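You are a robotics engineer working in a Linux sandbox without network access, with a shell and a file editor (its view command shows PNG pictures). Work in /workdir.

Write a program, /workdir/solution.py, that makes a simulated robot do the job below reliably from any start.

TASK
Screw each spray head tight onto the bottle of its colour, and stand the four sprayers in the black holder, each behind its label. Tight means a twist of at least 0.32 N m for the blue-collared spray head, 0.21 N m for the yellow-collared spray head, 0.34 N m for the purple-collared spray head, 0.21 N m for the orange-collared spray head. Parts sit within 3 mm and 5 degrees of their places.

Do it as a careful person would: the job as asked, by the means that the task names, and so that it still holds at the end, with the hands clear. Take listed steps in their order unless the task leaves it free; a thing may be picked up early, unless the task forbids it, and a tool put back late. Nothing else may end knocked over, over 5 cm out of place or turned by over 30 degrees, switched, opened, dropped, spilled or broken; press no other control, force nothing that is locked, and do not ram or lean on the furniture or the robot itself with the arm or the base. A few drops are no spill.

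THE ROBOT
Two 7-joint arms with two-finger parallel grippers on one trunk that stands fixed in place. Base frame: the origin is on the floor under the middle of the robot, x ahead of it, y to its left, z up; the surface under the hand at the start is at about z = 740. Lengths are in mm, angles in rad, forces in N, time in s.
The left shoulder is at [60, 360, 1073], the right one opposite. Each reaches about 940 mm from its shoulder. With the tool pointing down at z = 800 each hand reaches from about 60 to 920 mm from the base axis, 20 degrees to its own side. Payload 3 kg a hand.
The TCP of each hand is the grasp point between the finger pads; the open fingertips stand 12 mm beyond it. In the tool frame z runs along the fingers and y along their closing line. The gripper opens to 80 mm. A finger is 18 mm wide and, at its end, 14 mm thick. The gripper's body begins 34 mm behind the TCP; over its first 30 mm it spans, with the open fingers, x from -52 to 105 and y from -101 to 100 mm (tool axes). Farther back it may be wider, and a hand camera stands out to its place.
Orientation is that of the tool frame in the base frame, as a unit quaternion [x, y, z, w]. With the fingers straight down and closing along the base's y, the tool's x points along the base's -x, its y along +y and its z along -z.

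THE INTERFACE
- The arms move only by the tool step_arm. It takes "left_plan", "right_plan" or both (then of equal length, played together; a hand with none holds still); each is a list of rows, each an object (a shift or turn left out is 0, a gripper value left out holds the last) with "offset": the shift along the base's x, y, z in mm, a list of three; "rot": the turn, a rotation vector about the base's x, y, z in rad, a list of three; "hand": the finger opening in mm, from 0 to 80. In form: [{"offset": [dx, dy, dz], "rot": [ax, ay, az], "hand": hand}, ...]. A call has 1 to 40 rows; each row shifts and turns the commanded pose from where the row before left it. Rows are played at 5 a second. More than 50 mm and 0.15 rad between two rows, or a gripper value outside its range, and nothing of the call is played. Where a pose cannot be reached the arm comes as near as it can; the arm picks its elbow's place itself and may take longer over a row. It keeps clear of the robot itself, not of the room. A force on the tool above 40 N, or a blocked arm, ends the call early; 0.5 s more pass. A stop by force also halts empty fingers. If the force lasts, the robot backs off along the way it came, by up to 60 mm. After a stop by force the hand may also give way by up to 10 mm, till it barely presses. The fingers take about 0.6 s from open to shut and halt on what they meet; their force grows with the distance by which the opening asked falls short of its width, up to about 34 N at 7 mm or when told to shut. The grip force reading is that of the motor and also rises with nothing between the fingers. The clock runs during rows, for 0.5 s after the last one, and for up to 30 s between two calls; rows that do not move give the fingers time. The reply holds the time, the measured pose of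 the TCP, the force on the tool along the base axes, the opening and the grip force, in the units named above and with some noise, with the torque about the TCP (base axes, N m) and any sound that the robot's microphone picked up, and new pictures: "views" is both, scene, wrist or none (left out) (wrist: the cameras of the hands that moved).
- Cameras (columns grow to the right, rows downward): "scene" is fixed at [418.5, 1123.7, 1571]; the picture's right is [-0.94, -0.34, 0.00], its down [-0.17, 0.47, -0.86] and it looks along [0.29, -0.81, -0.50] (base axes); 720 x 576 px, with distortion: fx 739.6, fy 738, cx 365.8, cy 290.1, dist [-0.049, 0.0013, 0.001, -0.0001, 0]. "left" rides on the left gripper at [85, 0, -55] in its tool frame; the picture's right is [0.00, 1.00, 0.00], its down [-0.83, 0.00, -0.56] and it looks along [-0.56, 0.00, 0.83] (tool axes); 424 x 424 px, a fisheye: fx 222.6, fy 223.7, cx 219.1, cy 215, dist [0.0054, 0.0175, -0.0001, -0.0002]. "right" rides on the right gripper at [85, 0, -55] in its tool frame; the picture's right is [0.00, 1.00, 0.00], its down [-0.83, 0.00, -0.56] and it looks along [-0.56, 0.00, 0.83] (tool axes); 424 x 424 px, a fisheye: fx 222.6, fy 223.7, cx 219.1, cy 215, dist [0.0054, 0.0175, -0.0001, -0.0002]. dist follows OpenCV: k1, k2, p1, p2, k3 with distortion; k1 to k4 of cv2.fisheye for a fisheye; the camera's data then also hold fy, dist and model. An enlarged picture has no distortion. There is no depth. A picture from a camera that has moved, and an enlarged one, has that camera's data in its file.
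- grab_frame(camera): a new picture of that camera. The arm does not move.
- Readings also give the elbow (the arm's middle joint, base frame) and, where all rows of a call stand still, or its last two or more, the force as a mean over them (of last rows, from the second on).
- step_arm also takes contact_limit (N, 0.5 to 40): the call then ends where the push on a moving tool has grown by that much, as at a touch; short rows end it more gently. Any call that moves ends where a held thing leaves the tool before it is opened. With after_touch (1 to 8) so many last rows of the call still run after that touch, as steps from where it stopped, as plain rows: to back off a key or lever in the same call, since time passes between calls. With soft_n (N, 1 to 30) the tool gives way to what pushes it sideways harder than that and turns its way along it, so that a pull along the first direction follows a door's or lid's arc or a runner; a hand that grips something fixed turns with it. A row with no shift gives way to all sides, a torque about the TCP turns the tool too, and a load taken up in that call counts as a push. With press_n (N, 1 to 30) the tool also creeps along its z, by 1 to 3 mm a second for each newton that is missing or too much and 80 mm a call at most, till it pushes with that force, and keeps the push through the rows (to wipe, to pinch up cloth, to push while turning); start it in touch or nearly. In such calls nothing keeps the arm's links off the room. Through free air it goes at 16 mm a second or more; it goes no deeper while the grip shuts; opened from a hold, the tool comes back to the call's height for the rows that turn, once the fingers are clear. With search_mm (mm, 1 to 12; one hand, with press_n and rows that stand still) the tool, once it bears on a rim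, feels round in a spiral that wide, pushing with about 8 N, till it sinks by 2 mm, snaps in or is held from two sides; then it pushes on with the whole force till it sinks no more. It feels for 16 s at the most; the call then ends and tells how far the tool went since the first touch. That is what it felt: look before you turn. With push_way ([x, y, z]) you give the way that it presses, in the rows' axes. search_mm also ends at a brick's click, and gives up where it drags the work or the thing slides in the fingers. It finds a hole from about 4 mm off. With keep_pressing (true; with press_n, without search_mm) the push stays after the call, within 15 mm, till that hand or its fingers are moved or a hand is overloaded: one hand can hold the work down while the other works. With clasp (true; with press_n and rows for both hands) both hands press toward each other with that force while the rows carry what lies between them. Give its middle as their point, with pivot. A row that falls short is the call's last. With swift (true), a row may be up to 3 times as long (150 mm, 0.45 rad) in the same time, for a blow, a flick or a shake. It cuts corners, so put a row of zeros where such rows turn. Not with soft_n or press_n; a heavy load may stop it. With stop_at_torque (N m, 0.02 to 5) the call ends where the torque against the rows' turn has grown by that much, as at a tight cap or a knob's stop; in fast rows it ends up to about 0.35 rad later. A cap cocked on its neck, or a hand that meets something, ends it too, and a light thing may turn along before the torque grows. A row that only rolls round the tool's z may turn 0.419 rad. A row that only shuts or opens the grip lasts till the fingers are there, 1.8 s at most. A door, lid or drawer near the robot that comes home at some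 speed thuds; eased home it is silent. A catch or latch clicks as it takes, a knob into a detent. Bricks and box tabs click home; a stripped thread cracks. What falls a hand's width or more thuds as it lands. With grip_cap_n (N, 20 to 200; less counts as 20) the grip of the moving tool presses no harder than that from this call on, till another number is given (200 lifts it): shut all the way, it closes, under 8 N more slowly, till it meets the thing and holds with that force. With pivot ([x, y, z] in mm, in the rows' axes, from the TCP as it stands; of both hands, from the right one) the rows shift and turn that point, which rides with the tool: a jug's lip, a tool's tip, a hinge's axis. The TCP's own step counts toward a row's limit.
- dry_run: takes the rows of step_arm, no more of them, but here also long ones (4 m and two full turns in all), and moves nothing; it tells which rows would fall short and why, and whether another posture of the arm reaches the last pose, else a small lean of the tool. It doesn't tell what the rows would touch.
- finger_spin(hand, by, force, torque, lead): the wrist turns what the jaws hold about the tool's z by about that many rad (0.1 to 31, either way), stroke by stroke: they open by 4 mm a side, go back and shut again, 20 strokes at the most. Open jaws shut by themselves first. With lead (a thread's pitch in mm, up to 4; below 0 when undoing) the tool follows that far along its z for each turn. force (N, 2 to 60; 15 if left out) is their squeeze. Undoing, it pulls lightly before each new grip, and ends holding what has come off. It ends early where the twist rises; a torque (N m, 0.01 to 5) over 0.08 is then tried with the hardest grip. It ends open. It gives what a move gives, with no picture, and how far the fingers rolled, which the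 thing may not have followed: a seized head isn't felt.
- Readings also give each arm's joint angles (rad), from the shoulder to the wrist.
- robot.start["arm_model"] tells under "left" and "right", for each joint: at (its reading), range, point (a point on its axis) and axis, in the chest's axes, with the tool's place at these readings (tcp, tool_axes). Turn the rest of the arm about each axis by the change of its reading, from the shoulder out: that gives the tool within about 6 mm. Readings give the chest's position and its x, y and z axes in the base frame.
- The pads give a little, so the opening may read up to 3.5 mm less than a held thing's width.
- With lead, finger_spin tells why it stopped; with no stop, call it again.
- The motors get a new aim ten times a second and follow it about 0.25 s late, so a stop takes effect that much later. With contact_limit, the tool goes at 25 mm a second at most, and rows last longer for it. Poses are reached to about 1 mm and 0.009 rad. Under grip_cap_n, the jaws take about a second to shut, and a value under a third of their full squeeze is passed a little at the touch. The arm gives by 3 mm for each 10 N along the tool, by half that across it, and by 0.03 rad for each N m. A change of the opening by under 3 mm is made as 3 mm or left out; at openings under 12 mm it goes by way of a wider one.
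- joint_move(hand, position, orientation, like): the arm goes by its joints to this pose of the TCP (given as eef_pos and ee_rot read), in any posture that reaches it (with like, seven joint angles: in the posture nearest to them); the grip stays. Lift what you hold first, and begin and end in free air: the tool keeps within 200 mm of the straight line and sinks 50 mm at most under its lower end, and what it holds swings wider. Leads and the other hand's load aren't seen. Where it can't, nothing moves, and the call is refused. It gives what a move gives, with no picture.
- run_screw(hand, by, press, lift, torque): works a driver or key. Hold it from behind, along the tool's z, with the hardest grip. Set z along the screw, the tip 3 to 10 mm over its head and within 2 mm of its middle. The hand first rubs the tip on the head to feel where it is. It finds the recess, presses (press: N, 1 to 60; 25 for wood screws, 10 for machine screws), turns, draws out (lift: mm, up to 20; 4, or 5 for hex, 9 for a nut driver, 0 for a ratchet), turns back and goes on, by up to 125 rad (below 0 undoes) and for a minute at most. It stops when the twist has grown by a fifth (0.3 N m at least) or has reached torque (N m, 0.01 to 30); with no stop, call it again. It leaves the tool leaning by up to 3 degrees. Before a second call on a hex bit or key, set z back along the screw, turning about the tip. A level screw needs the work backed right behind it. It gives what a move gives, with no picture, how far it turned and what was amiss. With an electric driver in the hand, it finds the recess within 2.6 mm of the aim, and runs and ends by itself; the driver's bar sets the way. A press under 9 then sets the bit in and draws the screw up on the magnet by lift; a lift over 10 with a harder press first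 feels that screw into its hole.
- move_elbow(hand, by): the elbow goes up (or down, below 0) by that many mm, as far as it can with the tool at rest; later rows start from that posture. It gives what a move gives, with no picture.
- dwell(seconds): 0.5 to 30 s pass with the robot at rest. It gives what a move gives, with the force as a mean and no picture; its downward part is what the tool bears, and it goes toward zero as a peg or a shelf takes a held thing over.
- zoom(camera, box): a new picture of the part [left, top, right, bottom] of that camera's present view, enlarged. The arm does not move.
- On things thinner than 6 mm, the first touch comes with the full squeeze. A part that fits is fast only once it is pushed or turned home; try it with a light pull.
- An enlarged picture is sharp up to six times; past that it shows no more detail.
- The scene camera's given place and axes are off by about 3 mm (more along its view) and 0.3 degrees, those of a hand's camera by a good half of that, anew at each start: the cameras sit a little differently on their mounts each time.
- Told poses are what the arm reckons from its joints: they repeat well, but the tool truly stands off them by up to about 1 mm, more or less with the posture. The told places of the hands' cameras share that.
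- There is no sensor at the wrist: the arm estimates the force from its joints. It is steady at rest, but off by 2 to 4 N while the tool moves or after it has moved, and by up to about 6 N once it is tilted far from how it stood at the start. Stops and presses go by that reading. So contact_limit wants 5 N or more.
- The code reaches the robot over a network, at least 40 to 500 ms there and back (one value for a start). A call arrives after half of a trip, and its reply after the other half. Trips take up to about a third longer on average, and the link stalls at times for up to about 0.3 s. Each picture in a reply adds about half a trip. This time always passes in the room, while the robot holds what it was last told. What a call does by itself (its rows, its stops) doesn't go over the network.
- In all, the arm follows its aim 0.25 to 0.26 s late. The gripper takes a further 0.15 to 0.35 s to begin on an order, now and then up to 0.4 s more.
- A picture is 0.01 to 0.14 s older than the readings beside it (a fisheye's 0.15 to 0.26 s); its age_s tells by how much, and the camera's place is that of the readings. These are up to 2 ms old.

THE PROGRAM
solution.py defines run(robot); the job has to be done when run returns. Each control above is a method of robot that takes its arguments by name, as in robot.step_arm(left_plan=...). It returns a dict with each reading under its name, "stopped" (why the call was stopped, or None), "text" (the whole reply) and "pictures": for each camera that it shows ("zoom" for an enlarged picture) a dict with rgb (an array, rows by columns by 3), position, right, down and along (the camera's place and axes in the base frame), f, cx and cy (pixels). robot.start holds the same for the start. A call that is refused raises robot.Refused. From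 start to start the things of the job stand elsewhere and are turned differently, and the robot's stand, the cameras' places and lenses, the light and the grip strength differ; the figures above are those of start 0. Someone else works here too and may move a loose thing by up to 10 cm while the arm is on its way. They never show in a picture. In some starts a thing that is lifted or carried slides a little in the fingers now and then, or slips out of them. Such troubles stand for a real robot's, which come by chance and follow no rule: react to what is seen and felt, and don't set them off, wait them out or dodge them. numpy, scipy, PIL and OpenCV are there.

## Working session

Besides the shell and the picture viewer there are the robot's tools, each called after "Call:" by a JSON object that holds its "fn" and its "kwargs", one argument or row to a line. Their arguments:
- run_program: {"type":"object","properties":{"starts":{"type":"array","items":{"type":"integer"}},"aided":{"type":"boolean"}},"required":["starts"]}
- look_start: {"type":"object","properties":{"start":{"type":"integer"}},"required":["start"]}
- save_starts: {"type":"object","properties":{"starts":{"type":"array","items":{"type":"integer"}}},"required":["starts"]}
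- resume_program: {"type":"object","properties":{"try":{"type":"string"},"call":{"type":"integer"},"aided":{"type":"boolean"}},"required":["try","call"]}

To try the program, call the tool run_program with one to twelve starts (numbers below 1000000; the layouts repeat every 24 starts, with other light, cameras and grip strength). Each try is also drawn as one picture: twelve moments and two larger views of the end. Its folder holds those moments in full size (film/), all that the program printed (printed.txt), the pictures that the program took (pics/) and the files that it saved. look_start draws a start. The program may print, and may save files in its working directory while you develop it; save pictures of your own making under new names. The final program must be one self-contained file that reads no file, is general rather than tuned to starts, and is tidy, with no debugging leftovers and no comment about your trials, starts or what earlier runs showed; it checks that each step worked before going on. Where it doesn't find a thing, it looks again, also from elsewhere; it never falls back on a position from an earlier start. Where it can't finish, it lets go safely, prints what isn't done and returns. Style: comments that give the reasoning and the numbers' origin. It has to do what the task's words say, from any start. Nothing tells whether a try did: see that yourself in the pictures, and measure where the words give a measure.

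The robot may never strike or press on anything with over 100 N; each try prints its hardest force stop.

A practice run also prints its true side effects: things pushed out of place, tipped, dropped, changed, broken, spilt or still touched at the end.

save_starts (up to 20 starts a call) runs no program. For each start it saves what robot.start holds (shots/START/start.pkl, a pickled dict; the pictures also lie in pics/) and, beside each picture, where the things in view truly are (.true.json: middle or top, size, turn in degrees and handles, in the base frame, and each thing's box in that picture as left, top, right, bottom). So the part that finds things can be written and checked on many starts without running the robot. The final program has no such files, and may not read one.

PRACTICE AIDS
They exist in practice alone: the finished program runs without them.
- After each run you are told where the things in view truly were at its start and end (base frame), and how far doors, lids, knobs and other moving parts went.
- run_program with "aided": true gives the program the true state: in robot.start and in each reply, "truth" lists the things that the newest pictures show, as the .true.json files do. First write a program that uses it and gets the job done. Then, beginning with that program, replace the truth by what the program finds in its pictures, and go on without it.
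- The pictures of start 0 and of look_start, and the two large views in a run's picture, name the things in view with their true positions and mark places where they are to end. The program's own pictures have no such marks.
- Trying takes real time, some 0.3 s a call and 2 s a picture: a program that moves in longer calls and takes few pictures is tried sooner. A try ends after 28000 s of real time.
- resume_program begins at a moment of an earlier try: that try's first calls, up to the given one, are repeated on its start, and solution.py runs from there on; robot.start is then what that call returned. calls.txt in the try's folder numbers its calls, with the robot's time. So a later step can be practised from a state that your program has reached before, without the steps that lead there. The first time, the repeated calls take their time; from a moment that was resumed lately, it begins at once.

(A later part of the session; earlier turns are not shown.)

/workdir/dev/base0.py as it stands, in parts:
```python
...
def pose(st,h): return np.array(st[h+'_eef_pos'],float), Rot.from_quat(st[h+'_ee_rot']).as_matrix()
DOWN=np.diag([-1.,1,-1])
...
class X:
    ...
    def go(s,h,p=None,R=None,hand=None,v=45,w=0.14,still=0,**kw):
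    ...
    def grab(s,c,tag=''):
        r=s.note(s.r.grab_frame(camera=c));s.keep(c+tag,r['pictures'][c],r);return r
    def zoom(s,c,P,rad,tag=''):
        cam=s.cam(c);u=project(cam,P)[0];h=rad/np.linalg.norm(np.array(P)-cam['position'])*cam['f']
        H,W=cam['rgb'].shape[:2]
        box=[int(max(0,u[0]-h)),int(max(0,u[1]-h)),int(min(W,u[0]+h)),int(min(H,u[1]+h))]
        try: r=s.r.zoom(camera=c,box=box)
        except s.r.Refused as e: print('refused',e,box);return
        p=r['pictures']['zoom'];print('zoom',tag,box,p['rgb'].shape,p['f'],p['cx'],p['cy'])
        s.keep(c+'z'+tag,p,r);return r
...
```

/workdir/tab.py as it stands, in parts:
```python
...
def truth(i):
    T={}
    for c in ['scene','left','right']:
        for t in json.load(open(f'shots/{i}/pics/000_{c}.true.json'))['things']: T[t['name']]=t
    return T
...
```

```bash
cd /workdir && ls -la . dev runs && cat dev/base0.py dev/tr.py dev/kin0.py tab.py geo.py
```

```text
.:
total 44
drwxr-xr-x  7 agent agent 4096 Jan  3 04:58 .
drwxr-xr-x 22 root  root  4096 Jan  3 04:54 ..
drwxr-xr-x  2 agent agent 4096 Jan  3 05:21 dev
-rw-r--r--  1 agent agent  678 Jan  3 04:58 geo.py
drwxr-xr-x  2 agent agent 4096 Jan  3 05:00 pics
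drwxr-xr-x 11 agent agent 4096 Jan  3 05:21 runs
drwxr-xr-x 26 agent agent 4096 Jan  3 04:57 shots
-rw-r--r--  1 agent agent 4720 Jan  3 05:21 solution.py
drwxr-xr-x  3 agent agent 4096 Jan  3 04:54 start0
-rw-r--r--  1 agent agent  694 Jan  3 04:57 tab.py

dev:
total 72
drwxr-xr-x 2 agent agent 4096 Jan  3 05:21 .
drwxr-xr-x 7 agent agent 4096 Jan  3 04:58 ..
-rw-r--r-- 1 agent agent 3991 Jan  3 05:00 base0.py
-rw-r--r-- 1 agent agent 1625 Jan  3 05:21 colstat.py
-rw-r--r-- 1 agent agent 1908 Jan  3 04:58 e1.py
-rw-r--r-- 1 agent agent 1868 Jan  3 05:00 e2.py
-rw-r--r-- 1 agent agent  718 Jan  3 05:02 e3.py
-rw-r--r-- 1 agent agent 1158 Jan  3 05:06 e4.py
-rw-r--r-- 1 agent agent 1100 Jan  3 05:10 e5.py
-rw-r--r-- 1 agent agent 1697 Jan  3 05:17 e6.py
-rw-r--r-- 1 agent agent  527 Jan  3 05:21 e7.py
-rw-r--r-- 1 agent agent 1562 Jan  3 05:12 fit_holder.py
-rw-r--r-- 1 agent agent 1234 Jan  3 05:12 kin0.py
-rw-r--r-- 1 agent agent  470 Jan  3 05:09 last.py
-rwxr-xr-x 1 agent agent  169 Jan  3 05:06 last.sh
-rw-r--r-- 1 agent agent  518 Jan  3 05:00 mont.py
-rw-r--r-- 1 agent agent 1362 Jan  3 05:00 rect.py
-rw-r--r-- 1 agent agent  202 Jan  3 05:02 tr.py

runs:
total 44
drwxr-xr-x 11 agent agent 4096 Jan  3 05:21 .
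drwxr-xr-x  7 agent agent 4096 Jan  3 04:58 ..
drwxr-xr-x  3 agent agent 4096 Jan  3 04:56 002_start1
drwxr-xr-x  4 agent agent 4096 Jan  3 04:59 004_start10
drwxr-xr-x  4 agent agent 4096 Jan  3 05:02 005_start6
drwxr-xr-x  4 agent agent 4096 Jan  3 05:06 006_start6
drwxr-xr-x  4 agent agent 4096 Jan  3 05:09 007_start6
drwxr-xr-x  4 agent agent 4096 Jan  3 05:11 008_start13
drwxr-xr-x  4 agent agent 4096 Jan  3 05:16 009_start6
drwxr-xr-x  4 agent agent 4096 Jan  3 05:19 010_start6
drwxr-xr-x  4 agent agent 4096 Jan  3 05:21 011_start21
import numpy as np, cv2, pickle, json
from scipy.spatial.transform import Rotation as Rot
def pose(st,h): return np.array(st[h+'_eef_pos'],float), Rot.from_quat(st[h+'_ee_rot']).as_matrix()
DOWN=np.diag([-1.,1,-1])
def Rz(a): return Rot.from_rotvec([0,0,a]).as_matrix()
def Ry(a): return Rot.from_rotvec([0,a,0]).as_matrix()
def Rx(a): return Rot.from_rotvec([a,0,0]).as_matrix()
def project(cam,P):
    P=np.atleast_2d(np.asarray(P,float))-np.asarray(cam['position'])
    x=P@np.asarray(cam['right']);y=P@np.asarray(cam['down']);z=P@np.asarray(cam['along'])
    d=cam.get('dist');m=cam.get('model')
    if m=='fisheye':
        r=np.hypot(x,y)+1e-9;t=np.arctan2(r,z)
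        td=t*(1+d[0]*t**2+d[1]*t**4+d[2]*t**6+d[3]*t**8)
        a,b=x/r*td,y/r*td
    else:
        a,b=x/z,y/z
        if d is not None and len(d):
            r2=a*a+b*b;k=1+d[0]*r2+d[1]*r2**2+d[4]*r2**3
            a,b=a*k+2*d[2]*a*b+d[3]*(r2+2*a*a),b*k+d[2]*(r2+2*b*b)+2*d[3]*a*b
    return np.stack([cam['f']*a+cam['cx'],cam.get('fy',cam['f'])*b+cam['cy']],1)
class X:
    def __init__(s,robot):
        s.r=robot;s.st=robot.start;s.log=[];s.cams={}
        s.note(robot.start)
    def note(s,st):
        if 'left_eef_pos' in st: s.st=st
        for c,p in st.get('pictures',{}).items():
            if c=='scene': s.cams[c]=p
            elif c in('left','right'):
                t,R=pose(s.st,c);q=dict(p);q['position']=R.T@(np.array(p['position'])-t)
                for k in('right','down','along'): q[k]=R.T@np.array(p[k])
                s.cams[c]=q
        return st
    def cam(s,c):
        if c not in s.cams: s.grab(c)
        q=dict(s.cams[c])
        if c!='scene':
            t,R=pose(s.st,c);q['position']=R@q['position']+t
            for k in('right','down','along'): q[k]=R@q[k]
        return q
    def show(s,h,tag=''):
        st=s.st
        print(tag,h,'t',st['time_s'],'p',st[h+'_eef_pos'],'F',st[h+'_contact_force'],'T',st[h+'_ft_torque'],'w',st[h+'_grip_width'],'gf',st[h+'_grip_force'],'q',np.round(st[h+'_joint angles'],2).tolist(),'stop',st['stopped'])
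        for l in st['text'].split('\n'):
            if not l.startswith(('left_','right_','time_s','chest','pictures','right joints allow','left joints allow')): print('      |',l)
    def go(s,h,p=None,R=None,hand=None,v=45,w=0.14,still=0,**kw):
        p0,R0=pose(s.st,h)
        p=p0 if p is None else np.array(p,float);R=R0 if R is None else R
        rv=Rot.from_matrix(R@R0.T).as_rotvec()
        n=max(1,int(np.ceil(max(np.linalg.norm(p-p0)/v,np.linalg.norm(rv)/w))))
        row={'offset':((p-p0)/n).tolist(),'rot':(rv/n).tolist()}
        if hand is not None: row['hand']=hand
        rows=[row]*n+[{}]*still
        for i in range(0,len(rows),40):
            s.note(s.r.step_arm(**{h+'_plan':rows[i:i+40]},**kw))
            if s.st['stopped']: break
        s.show(h,'go')
        return s.st
    def grip(s,h,w,**kw):
        s.note(s.r.step_arm(**{h+'_plan':[{'hand':w},{},{}]},**kw));s.show(h,'grip')
    def keep(s,tag,p,r):
        s.log.append(dict(tag=tag,pic=p,truth=r.get('truth'),st={k:v for k,v in s.st.items() if k not in('pictures','text')}))
        cv2.imwrite(f'm_{len(s.log)-1:02d}_{tag}.png',p['rgb'][:,:,::-1])
        pickle.dump(s.log,open('log.pkl','wb'))
    def grab(s,c,tag=''):
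        r=s.note(s.r.grab_frame(camera=c));s.keep(c+tag,r['pictures'][c],r);return r
    def zoom(s,c,P,rad,tag=''):
        cam=s.cam(c);u=project(cam,P)[0];h=rad/np.linalg.norm(np.array(P)-cam['position'])*cam['f']
        H,W=cam['rgb'].shape[:2]
        box=[int(max(0,u[0]-h)),int(max(0,u[1]-h)),int(min(W,u[0]+h)),int(min(H,u[1]+h))]
        try: r=s.r.zoom(camera=c,box=box)
        except s.r.Refused as e: print('refused',e,box);return
        p=r['pictures']['zoom'];print('zoom',tag,box,p['rgb'].shape,p['f'],p['cx'],p['cy'])
        s.keep(c+'z'+tag,p,r);return r
    def lookpose(s,P,R,d):
        a=R@np.array([-.56,0,.83]);c=np.array(P)-a/np.linalg.norm(a)*d
        return c-R@np.array([85,0,-55.])
def tr(x,r,col='yellow'):
    print('    TRUE',[(t['centre'],t.get('yaw'),t.get('tilt'),t.get('foot_top_z')) if 'trig' not in t['name'] else t['now'] for t in r.get('truth') or [] if col in t['name']])
class Kinematics:
    def __init__(s,model,chest):
        s.at=np.array(model['at']);s.lo,s.hi=np.array(model['range']).T
        s.point=np.array(model['point'])+chest;s.axis=np.array(model['axis']);s.axis/=np.linalg.norm(s.axis,axis=1)[:,None]
        s.tcp=np.array(model['tcp'])+chest;s.R=np.array(model['tool_axes']).T
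    def fk(s,q):
        Rs=Rot.from_rotvec(s.axis*(q-s.at)[:,None]).as_matrix()
        R=np.eye(3);t=np.zeros(3);P=np.empty((7,3));A=np.empty((7,3))
        for i in range(7):
            P[i]=R@s.point[i]+t;A[i]=R@s.axis[i]
            R=R@Rs[i];t=P[i]-R@s.point[i]
        return R@s.tcp+t,R@s.R,P,A
    def ik(s,p,R,q,n=60,centre=0.15):
        q=np.array(q,float);mid=(s.lo+s.hi)/2;half=(s.hi-s.lo)/2
        for i in range(n):
            p0,R0,P,A=s.fk(q)
            e=np.r_[(p-p0)/300,Rot.from_matrix(R@R0.T).as_rotvec()]
            J=np.vstack([np.cross(A,p0-P).T/300,A.T])
            Ji=J.T@np.linalg.inv(J@J.T+1e-3*np.eye(6))
            g=(np.exp(-3*(q-s.lo))-np.exp(-3*(s.hi-q)))*centre*3*(i<n-6)
            d=Ji@e+g-Ji@(J@g)
            q=np.clip(q+d*min(1,.4/(abs(d).max()+1e-9)),s.lo,s.hi)
        return q,np.linalg.norm(e)
    def margin(s,q): return min((q-s.lo).min(),(s.hi-q).min())
import pickle,json,numpy as np,sys
def truth(i):
    T={}
    for c in ['scene','left','right']:
        for t in json.load(open(f'shots/{i}/pics/000_{c}.true.json'))['things']: T[t['name']]=t
    return T
if __name__=='__main__':
  for i in range(24):
    s=pickle.load(open(f'shots/{i}/start.pkl','rb'))
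    T=truth(i)
    print('==',i,'L',s['left_eef_pos'],'R',s['right_eef_pos'],'cam',s['pictures']['scene']['position'],s['pictures']['scene']['f'],s['pictures']['left']['f'],s['pictures']['left']['rgb'].shape, s['chest position'])
    for n,t in T.items():
        if 'trigger' in n: continue
        print('   ',n,t['centre'],t.get('size'),t.get('yaw'),t.get('tilt'),t.get('foot_top_z'))
import numpy as np, cv2
def project(cam,P):
    P=np.atleast_2d(np.asarray(P,float))-np.asarray(cam['position'])
    x=P@np.asarray(cam['right']);y=P@np.asarray(cam['down']);z=P@np.asarray(cam['along'])
    d=cam.get('dist');m=cam.get('model')
    if m=='fisheye':
        r=np.hypot(x,y)+1e-9;t=np.arctan2(r,z)
        td=t*(1+d[0]*t**2+d[1]*t**4+d[2]*t**6+d[3]*t**8)
        a,b=x/r*td,y/r*td
    else:
        a,b=x/z,y/z
        if d is not None and len(d):
            r2=a*a+b*b;k=1+d[0]*r2+d[1]*r2**2+d[4]*r2**3
            a,b=a*k+2*d[2]*a*b+d[3]*(r2+2*a*a),b*k+d[2]*(r2+2*b*b)+2*d[3]*a*b
    return np.stack([cam['f']*a+cam['cx'],cam.get('fy',cam['f'])*b+cam['cy']],1)
```

```bash
cd /workdir && cat dev/rect.py dev/mont.py dev/last.py; cat dev/e6.py; cat dev/e7.py
```

```text
import sys;sys.path.insert(0,'/workdir')
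import numpy as np,cv2,pickle
from geo import project
def rect(pic,O,U,V,ur,vr,s=6,grid=10,gain=1.5):
    us=np.arange(ur[0],ur[1],1/s);vs=np.arange(vr[1],vr[0],-1/s)
    uu,vv=np.meshgrid(us,vs)
    P=np.array(O,float)+uu.reshape(-1,1)*np.array(U,float)+vv.reshape(-1,1)*np.array(V,float)
    px=project(pic,P).astype(np.float32).reshape(*uu.shape,2)
    im=cv2.remap(pic['rgb'][:,:,::-1].copy(),px[...,0],px[...,1],cv2.INTER_CUBIC)
    im=np.clip(im*gain,0,255).astype(np.uint8);o=im.copy()
    for u in range(int(np.ceil(ur[0]/grid))*grid,ur[1],grid):
        c=int(round((u-ur[0])*s));cv2.line(o,(c,0),(c,9999),(0,255,0),1)
    for v in range(int(np.ceil(vr[0]/grid))*grid,vr[1],grid):
        c=int(round((vr[1]-v)*s));cv2.line(o,(0,c),(9999,c),(0,255,0),1)
    im=cv2.addWeighted(im,.75,o,.25,0)
    for u in range(int(np.ceil(ur[0]/grid))*grid,ur[1],grid): cv2.putText(im,str(u),(int((u-ur[0])*s)+1,12),0,.38,(0,255,255),1)
    for v in range(int(np.ceil(vr[0]/grid))*grid,vr[1],grid): cv2.putText(im,str(v),(0,int((vr[1]-v)*s)-1),0,.38,(0,255,255),1)
    return im
def hs(ims):
    H=max(i.shape[0] for i in ims);return np.hstack([cv2.copyMakeBorder(i,0,H-i.shape[0],0,4,0) for i in ims])
def vs(ims):
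    H=max(i.shape[1] for i in ims);return np.vstack([cv2.copyMakeBorder(i,0,4,0,H-i.shape[1],0) for i in ims])
import cv2,sys,numpy as np
out=sys.argv[1];n=int(sys.argv[2]);S=int(sys.argv[3]);ims=[]
for f in sys.argv[4:]:
    im=cv2.imread(f);k=S/max(im.shape[:2]);im=cv2.resize(im,None,fx=k,fy=k,interpolation=cv2.INTER_CUBIC if k>1 else cv2.INTER_AREA)
    c=np.zeros((S,S,3),np.uint8);c[:im.shape[0],:im.shape[1]]=im[:S,:S]
    cv2.putText(c,f.split('/')[-1][:-4],(4,14),0,.45,(0,255,255),1);ims.append(c)
while len(ims)%n: ims.append(ims[0]*0)
cv2.imwrite(out,np.vstack([np.hstack(ims[i:i+n]) for i in range(0,len(ims),n)]))
import sys,glob,re
d=sorted(glob.glob('/workdir/runs/*'))[-1] if len(sys.argv)<2 else glob.glob('/workdir/runs/'+sys.argv[1]+'*')[0]
t=open(d+'/printed.txt').read()
t='\n'.join(l for l in t.split('\n') if '| stopped in' not in l and not l.startswith('zoom'))
for a,b in [(r' q \[[^]]*\]',''),(r'\.0([],)])',r'\1'),('stop None',''),(r'\n +TRUE',' TRUE'),('right t ',''),(r', \[7\d\d, \d\d\d\]\)',')'),(', ',','),(r'; the commanded[^T\n]*',' ')]: t=re.sub(a,b,t)
print(t)
def run(robot):
    x=X(robot)
    def rel(d,n=1,still=0,h='right',**kw):
        x.note(robot.step_arm(**{h+'_plan':[{'offset':(np.array(d,float)/n).tolist()}]*n+[{}]*still},**kw));x.show(h,str(d))
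    tr(x,x.grab('right'))
    rel([0,0,20],2);tr(x,x.st)
    R=Rz(np.radians(135))@DOWN
    x.go('right',[470,-270,940],R,still=2,v=20);tr(x,x.st)
    x.go('right',[470,-270,930],R,still=2)
    rel([0,0,-15],15,contact_limit=5)
    x.grip('right',40)
    tr(x,x.grab('right'))
    b=[t for t in x.st['truth'] if t['name']=='yellow bottle'][0]['centre']
    RL=Rz(np.radians(-90))@Ry(np.radians(-68))@DOWN
    G=np.array([b[0],b[1],740+95])-RL[:,2]*1
    P=G+[0,70,0]
    x.note(robot.joint_move(hand='left',position=(P+[0,80,120]).tolist(),orientation=Rot.from_matrix(RL).as_quat().tolist(),like=[.7,.7,.1,1.5,1.9,.7,-2.5]));x.show('left','jm')
    x.go('left',P,RL,v=25,still=2)
    x.grab('left')
    x.go('left',G,RL,v=10,still=2,contact_limit=8)
    x.go('left',G,RL,v=10,still=2)
    x.grip('left',0);tr(x,x.st)
    b=[t for t in x.st['truth'] if t['name']=='yellow bottle'][0]['centre']
    x.go('right',[b[0],b[1],920],R,still=2);x.grip('right',0)
    tr(x,x.grab('left'));x.zoom('scene',G,200)
    x.show('right')
    for i in range(30):
        x.note(robot.step_arm(right_plan=[{'rot':[0,0,-np.radians(3)]},{},{}]))
        st=x.st
        print('yaw %.1f'%np.degrees(Rot.from_matrix(pose(st,'right')[1]@DOWN).as_rotvec()[2]),st['right_eef_pos'][2],'Tr',st['right_ft_torque'][2],'Tl',st['left_ft_torque'][2],st['right_contact_force'],st['right_grip_width'],st['left_grip_width'],[l for l in st['text'].split('\n') if not l.startswith(('left','right','time','chest'))])
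        tr(x,x.st)
def run(robot):
    x=X(robot)
    r=robot.dry_run(left_plan=[{'offset':[0,-200,0],'rot':[0,0,-1.5]},{'rot':[-1.2,0,0]}]);print({k:v for k,v in r.items()})
    r=robot.dry_run(left_plan=[{'offset':[0,-200,0],'rot':[0,0,2.9]},{'offset':[600,0,0]}]);print({k:v for k,v in r.items()})
    r=robot.dry_run(left_plan=[{'offset':[0,-560,0]}]);print({k:v for k,v in r.items()})
    x.go('left',[480,200,1130],DOWN,still=2);x.go('right',[480,-330,1130],DOWN,still=2)
    print(x.st.keys());print(x.grab('left').keys());x.grab('right')
```

View /workdir/start0/pics/000_scene.png

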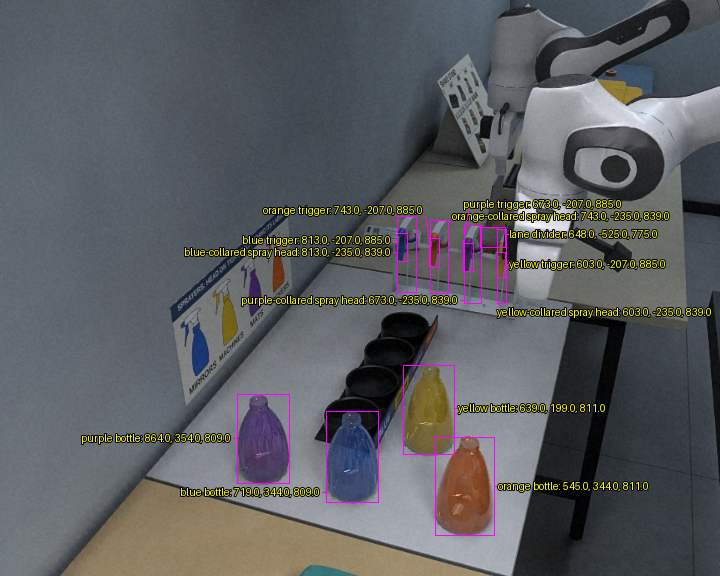

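```bash
cd /workdir && python3 -c "
from tab import *
for i in range(24):
    s=pickle.load(open(f'shots/{i}/start.pkl','rb'));T=truth(i)
    o=f'{i} L{np.round(s[\"left_eef_pos\"]).astype(int).tolist()} R{np.round(s[\"right_eef_pos\"]).astype(int).tolist()} '
    for c in ['yellow','purple','orange','blue']:
        b=T.get(c+' bottle');h=T.get(c+'-collared spray head')
        o+=f' {c[0]}:'+(str([int(v) for v in b['centre'][:2]]) if b else '?')
    h=T.get('orange-collared spray head');o+=' oh'+str(h['centre'] if h else None)
    print(o.replace(', ',','))
s=pickle.load(open('shots/0/start.pkl','rb'))
print(s.keys()); print(s['arm_model']['right']); print(s['text'][-600:])
print(set(n for i in range(24) for n in truth(i)))
"; ls runs/011_start21 runs/004_start10
```

```text
0 L[487,232,1075] R[625,-276,1070]  y:[639,199] p:[864,354] o:[545,344] b:[719,344] oh[743.0,-235.0,839.0]
1 L[577,-9,1106] R[256,-732,1072]  y:[549,-109] p:[845,-19] o:[524,35] b:[650,69] oh[693.0,-535.0,839.0]
2 L[334,30,1144] R[460,-301,1170]  y:[503,-117] p:[835,56] o:[428,51] b:[612,102] oh[643.0,-485.0,839.0]
3 L[610,316,1119] R[654,-225,1128]  y:[543,99] p:[937,274] o:[593,265] b:[714,294] oh[743.0,-285.0,839.0]
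4 L[574,201,1106] R[488,-250,1165]  y:[544,162] p:[866,230] o:[557,296] b:[680,291] oh[743.0,-285.0,839.0]
5 L[518,247,1165] R[490,-218,1089]  y:[612,28] p:[931,195] o:[582,195] b:[703,307] oh[743.0,-285.0,839.0]
6 L[484,30,1168] R[411,-373,1142]  y:[482,-30] p:[834,55] o:[475,104] b:[617,81] oh[643.0,-485.0,839.0]
7 L[662,222,1132] R[524,-306,1097]  y:[535,-8] p:[929,132] o:[595,159] b:[714,259] oh[743.0,-335.0,839.0]
8 L[500,244,1153] R[650,-145,1150]  y:[611,142] p:[919,300] o:[582,324] b:[715,387] oh[743.0,-185.0,839.0]
9 L[507,251,1144] R[617,-148,1071]  y:[617,138] p:[864,339] o:[553,348] b:[706,349] oh[743.0,-235.0,839.0]
10 L[460,242,1169] R[637,-240,1132]  y:[590,85] p:[941,257] o:[542,234] b:[715,301] oh[743.0,-285.0,839.0]
11 L[540,300,1067] R[528,-217,1130]  y:[592,108] p:[864,323] o:[580,239] b:[708,310] oh[743.0,-285.0,839.0]
12 L[484,-36,1116] R[472,-433,1082]  y:[528,-214] p:[836,-39] o:[476,8] b:[605,-6] oh[643.0,-585.0,839.0]
13 L[574,268,1114] R[583,-317,1160]  y:[605,177] p:[861,273] o:[545,289] b:[715,295] oh[743.0,-285.0,839.0]
14 L[498,199,1098] R[478,-243,1078]  y:[580,156] p:[869,248] o:[587,296] b:[696,286] oh[743.0,-285.0,839.0]
15 L[628,185,1118] R[593,-340,1078]  y:[633,68] p:[932,145] o:[573,300] b:[700,297] oh[743.0,-285.0,839.0]
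16 L[513,198,1122] R[616,-265,1143]  y:[581,135] p:[888,287] o:[545,283] b:[715,297] oh[743.0,-285.0,839.0]
17 L[565,207,1166] R[517,-201,1081]  y:[568,79] p:[933,265] o:[547,309] b:[706,341] oh[743.0,-235.0,839.0]
18 L[506,270,1128] R[620,-313,1109]  y:[595,174] p:[890,298] o:[541,310] b:[714,296] oh[743.0,-285.0,839.0]
19 L[496,146,1163] R[528,-191,1150]  y:[548,61] p:[869,219] o:[540,190] b:[697,295] oh[743.0,-285.0,839.0]
20 L[565,308,1126] R[654,-198,1121]  y:[595,179] p:[901,309] o:[573,324] b:[690,310] oh[743.0,-285.0,839.0]
21 L[508,197,1137] R[613,-245,1116]  y:[548,164] p:[904,252] o:[543,298] b:[706,297] oh[743.0,-285.0,839.0]
22 L[585,356,1166] R[607,-237,1096]  y:[558,224] p:[908,261] o:[596,343] b:[711,388] oh[743.0,-185.0,839.0]
23 L[518,266,1131] R[618,-115,1113]  y:[642,268] p:[837,394] o:[579,383] b:[707,383] oh[743.0,-185.0,839.0]
dict_keys(['stopped', 'text', 'time_s', 'left_eef_pos', 'left_ee_rot', 'left_contact_force', 'left_ft_torque', 'left_grip_width', 'left_grip_force', 'left_joint angles', 'left_elbow', 'right_eef_pos', 'right_ee_rot', 'right_contact_force', 'right_ft_torque', 'right_grip_width', 'right_grip_force', 'right_joint angles', 'right_elbow', 'chest position', 'chest axes', 'pictures', 'arm_model'])
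{'at': [0.08919, 0.07173, 0.05986, 1.98304, -0.00524, 1.08629, 0.1508], 'range': [[-2.86234, 2.86234], [-1.72788, 1.72788], [-2.86234, 2.86234], [0.10472, 3.03687], [-2.86234, 2.86234], [-0.57596, 3.12414], [-3.64774, 2.07694]], 'point': [[60.0, -360.0, 0.0], [60.0, -360.0, 0.0], [82.6, -358.0, 315.2], [163.9, -345.7, 309.3], [538.0, -289.2, 203.7], [538.0, -289.2, 203.7], [625.0, -275.9, 96.7]], 'axis': [[0.0, 0.0, 1.0], [-0.0892, 0.996, 0.0], [0.0714, 0.0064, 0.9974], [-0.1484, 0.9889, 0.0043], [0.8751, 0.1333, -0.4652], [-0.1508, 0.9886, -0.0004], [0.0007, -0.0003, -1.0]], 'slides': [False, False, False, False, False, False, False], 'tcp': [625.1, -276.0, -3.3], 'tool_axes': [[-1.0, -0.0005, -0.0007], [-0.0005, 1.0, -0.0003], [0.0007, -0.0003, -1.0]]}
 [0.0, 0.0, 0.0]
left_ft_torque: [0.0, 0.0, 0.0]
left_grip_width: 80.0
left_grip_force: 0.1
left_joint angles: [0.157, -0.309, 0.127, 2.391, 0.045, 1.056, 0.257]
left_elbow: [40.8, 352.0, 1399.2]
right_eef_pos: [625.3, -275.7, 1069.7]
right_ee_rot: [-0.001, 1.0, 0.0, 0.0]
right_contact_force: [0.0, 0.0, 0.0]
right_ft_torque: [0.0, 0.0, 0.0]
right_grip_width: 80.0
right_grip_force: 0.0
right_joint angles: [0.089, 0.072, 0.059, 1.983, -0.005, 1.086, 0.15]
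right_elbow: [164.1, -345.9, 1382.0]
chest position: [0.1, 0.2, 1073.1]
chest axes: [[1.0, 0.0004, 0.0], [-0.0004, 1.0, 0.0], [0.0, 0.0, 1.0]]
{'purple trigger', 'orange bottle', 'lane divider', 'orange-collared spray head', 'folded teal t-shirt', 'yellow-collared spray head', 'blue trigger', 'price ticket', 'yellow trigger', 'blue-collared spray head', 'orange trigger', 'purple bottle', 'yellow bottle', 'blue bottle', 'purple-collared spray head'}
runs/004_start10:
calls.txt
film
film.png
log.pkl
m_00_scenezrack.png
m_01_right.png
m_02_rightzlying.png
m_03_rightzlying2.png
m_04_rightzring.png
m_05_right.png
m_06_rightzhead.png
m_07_rightzring.png
m_08_right.png
m_09_rightzside.png
m_10_rightzside.png
m_11_right.png
m_12_rightzhold.png
m_13_rightzhold.png
m_14_right.png
m_15_rightzrackfront.png
m_16_rightzfront.png
m_17_right.png
m_18_rightztop.png
m_19_scenezgrip.png
m_20_scenezgrip.png
m_21_left.png
m_22_leftzyellow.png
m_23_leftzorange.png
m_24_leftzyellowneck.png
m_25_leftzblue.png
m_26_leftzpurple.png
m_27_scenezblue.png
m_28_scenezpurple.png
pics
printed.txt
solution.py

runs/011_start21:
calls.txt
film
film.png
log.pkl
m_00_left.png
m_01_right.png
pics
printed.txt
solution.py
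```

```bash
cd /workdir && python3 dev/mont.py /tmp/a.png 2 640 runs/011_start21/m_00*.png runs/011_start21/m_01*.png && python3 dev/mont.py /tmp/b.png 4 400 runs/004_start10/m_0[0-7]*.png runs/004_start10/m_1[2-5]*.png
```

```text
(no output)
```

View /tmp/a.png

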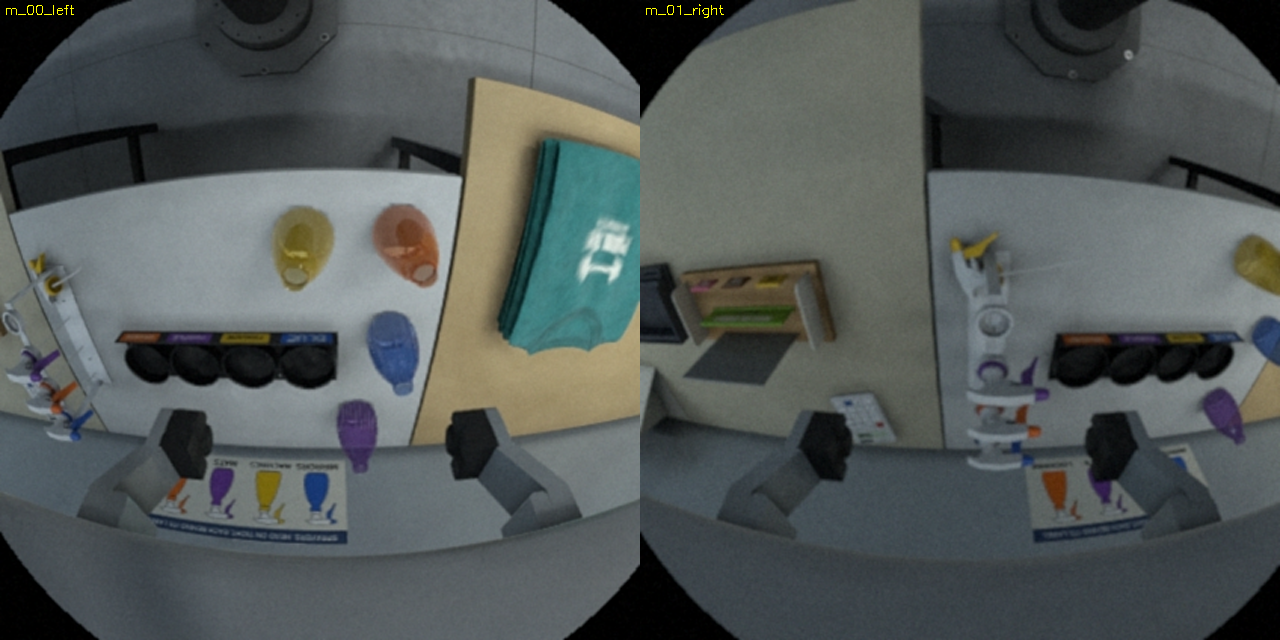

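View /tmp/b.png

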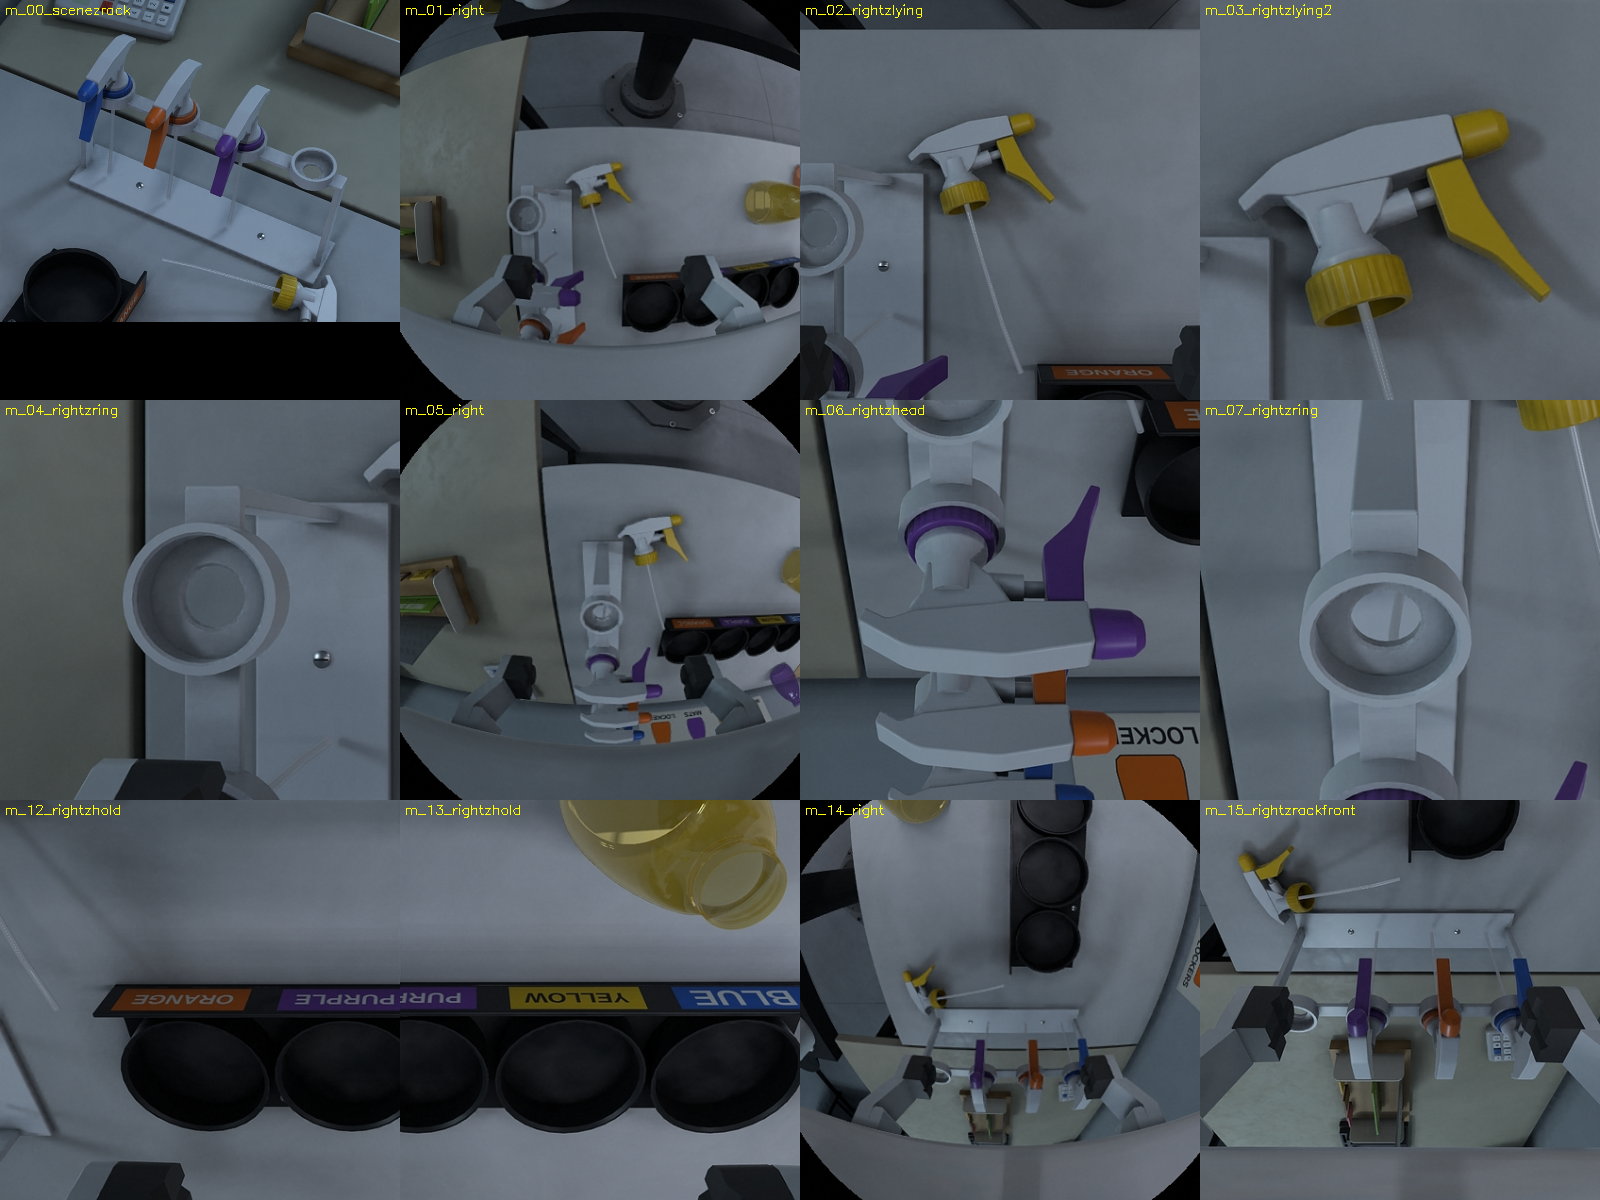

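```bash
cd /workdir && cat > dev/e8.py <<'EOF'
def run(robot):
    x=X(robot);x.show=lambda *a:None
    x.go('left',[480,200,1130],DOWN,still=2);x.go('right',[480,-330,1130],DOWN,still=2)
    x.grab('scene')
    for h in('left','right'):
        x.grab(h)
        p,R=pose(x.st,h)
        for s in(-1,1): x.zoom(h,p+R@np.array([0,s*46,0]),24,'finger')
    print('\n'*40)
EOF
cat dev/base0.py dev/tr.py dev/e8.py > solution.py
```

```text
(no output)
```

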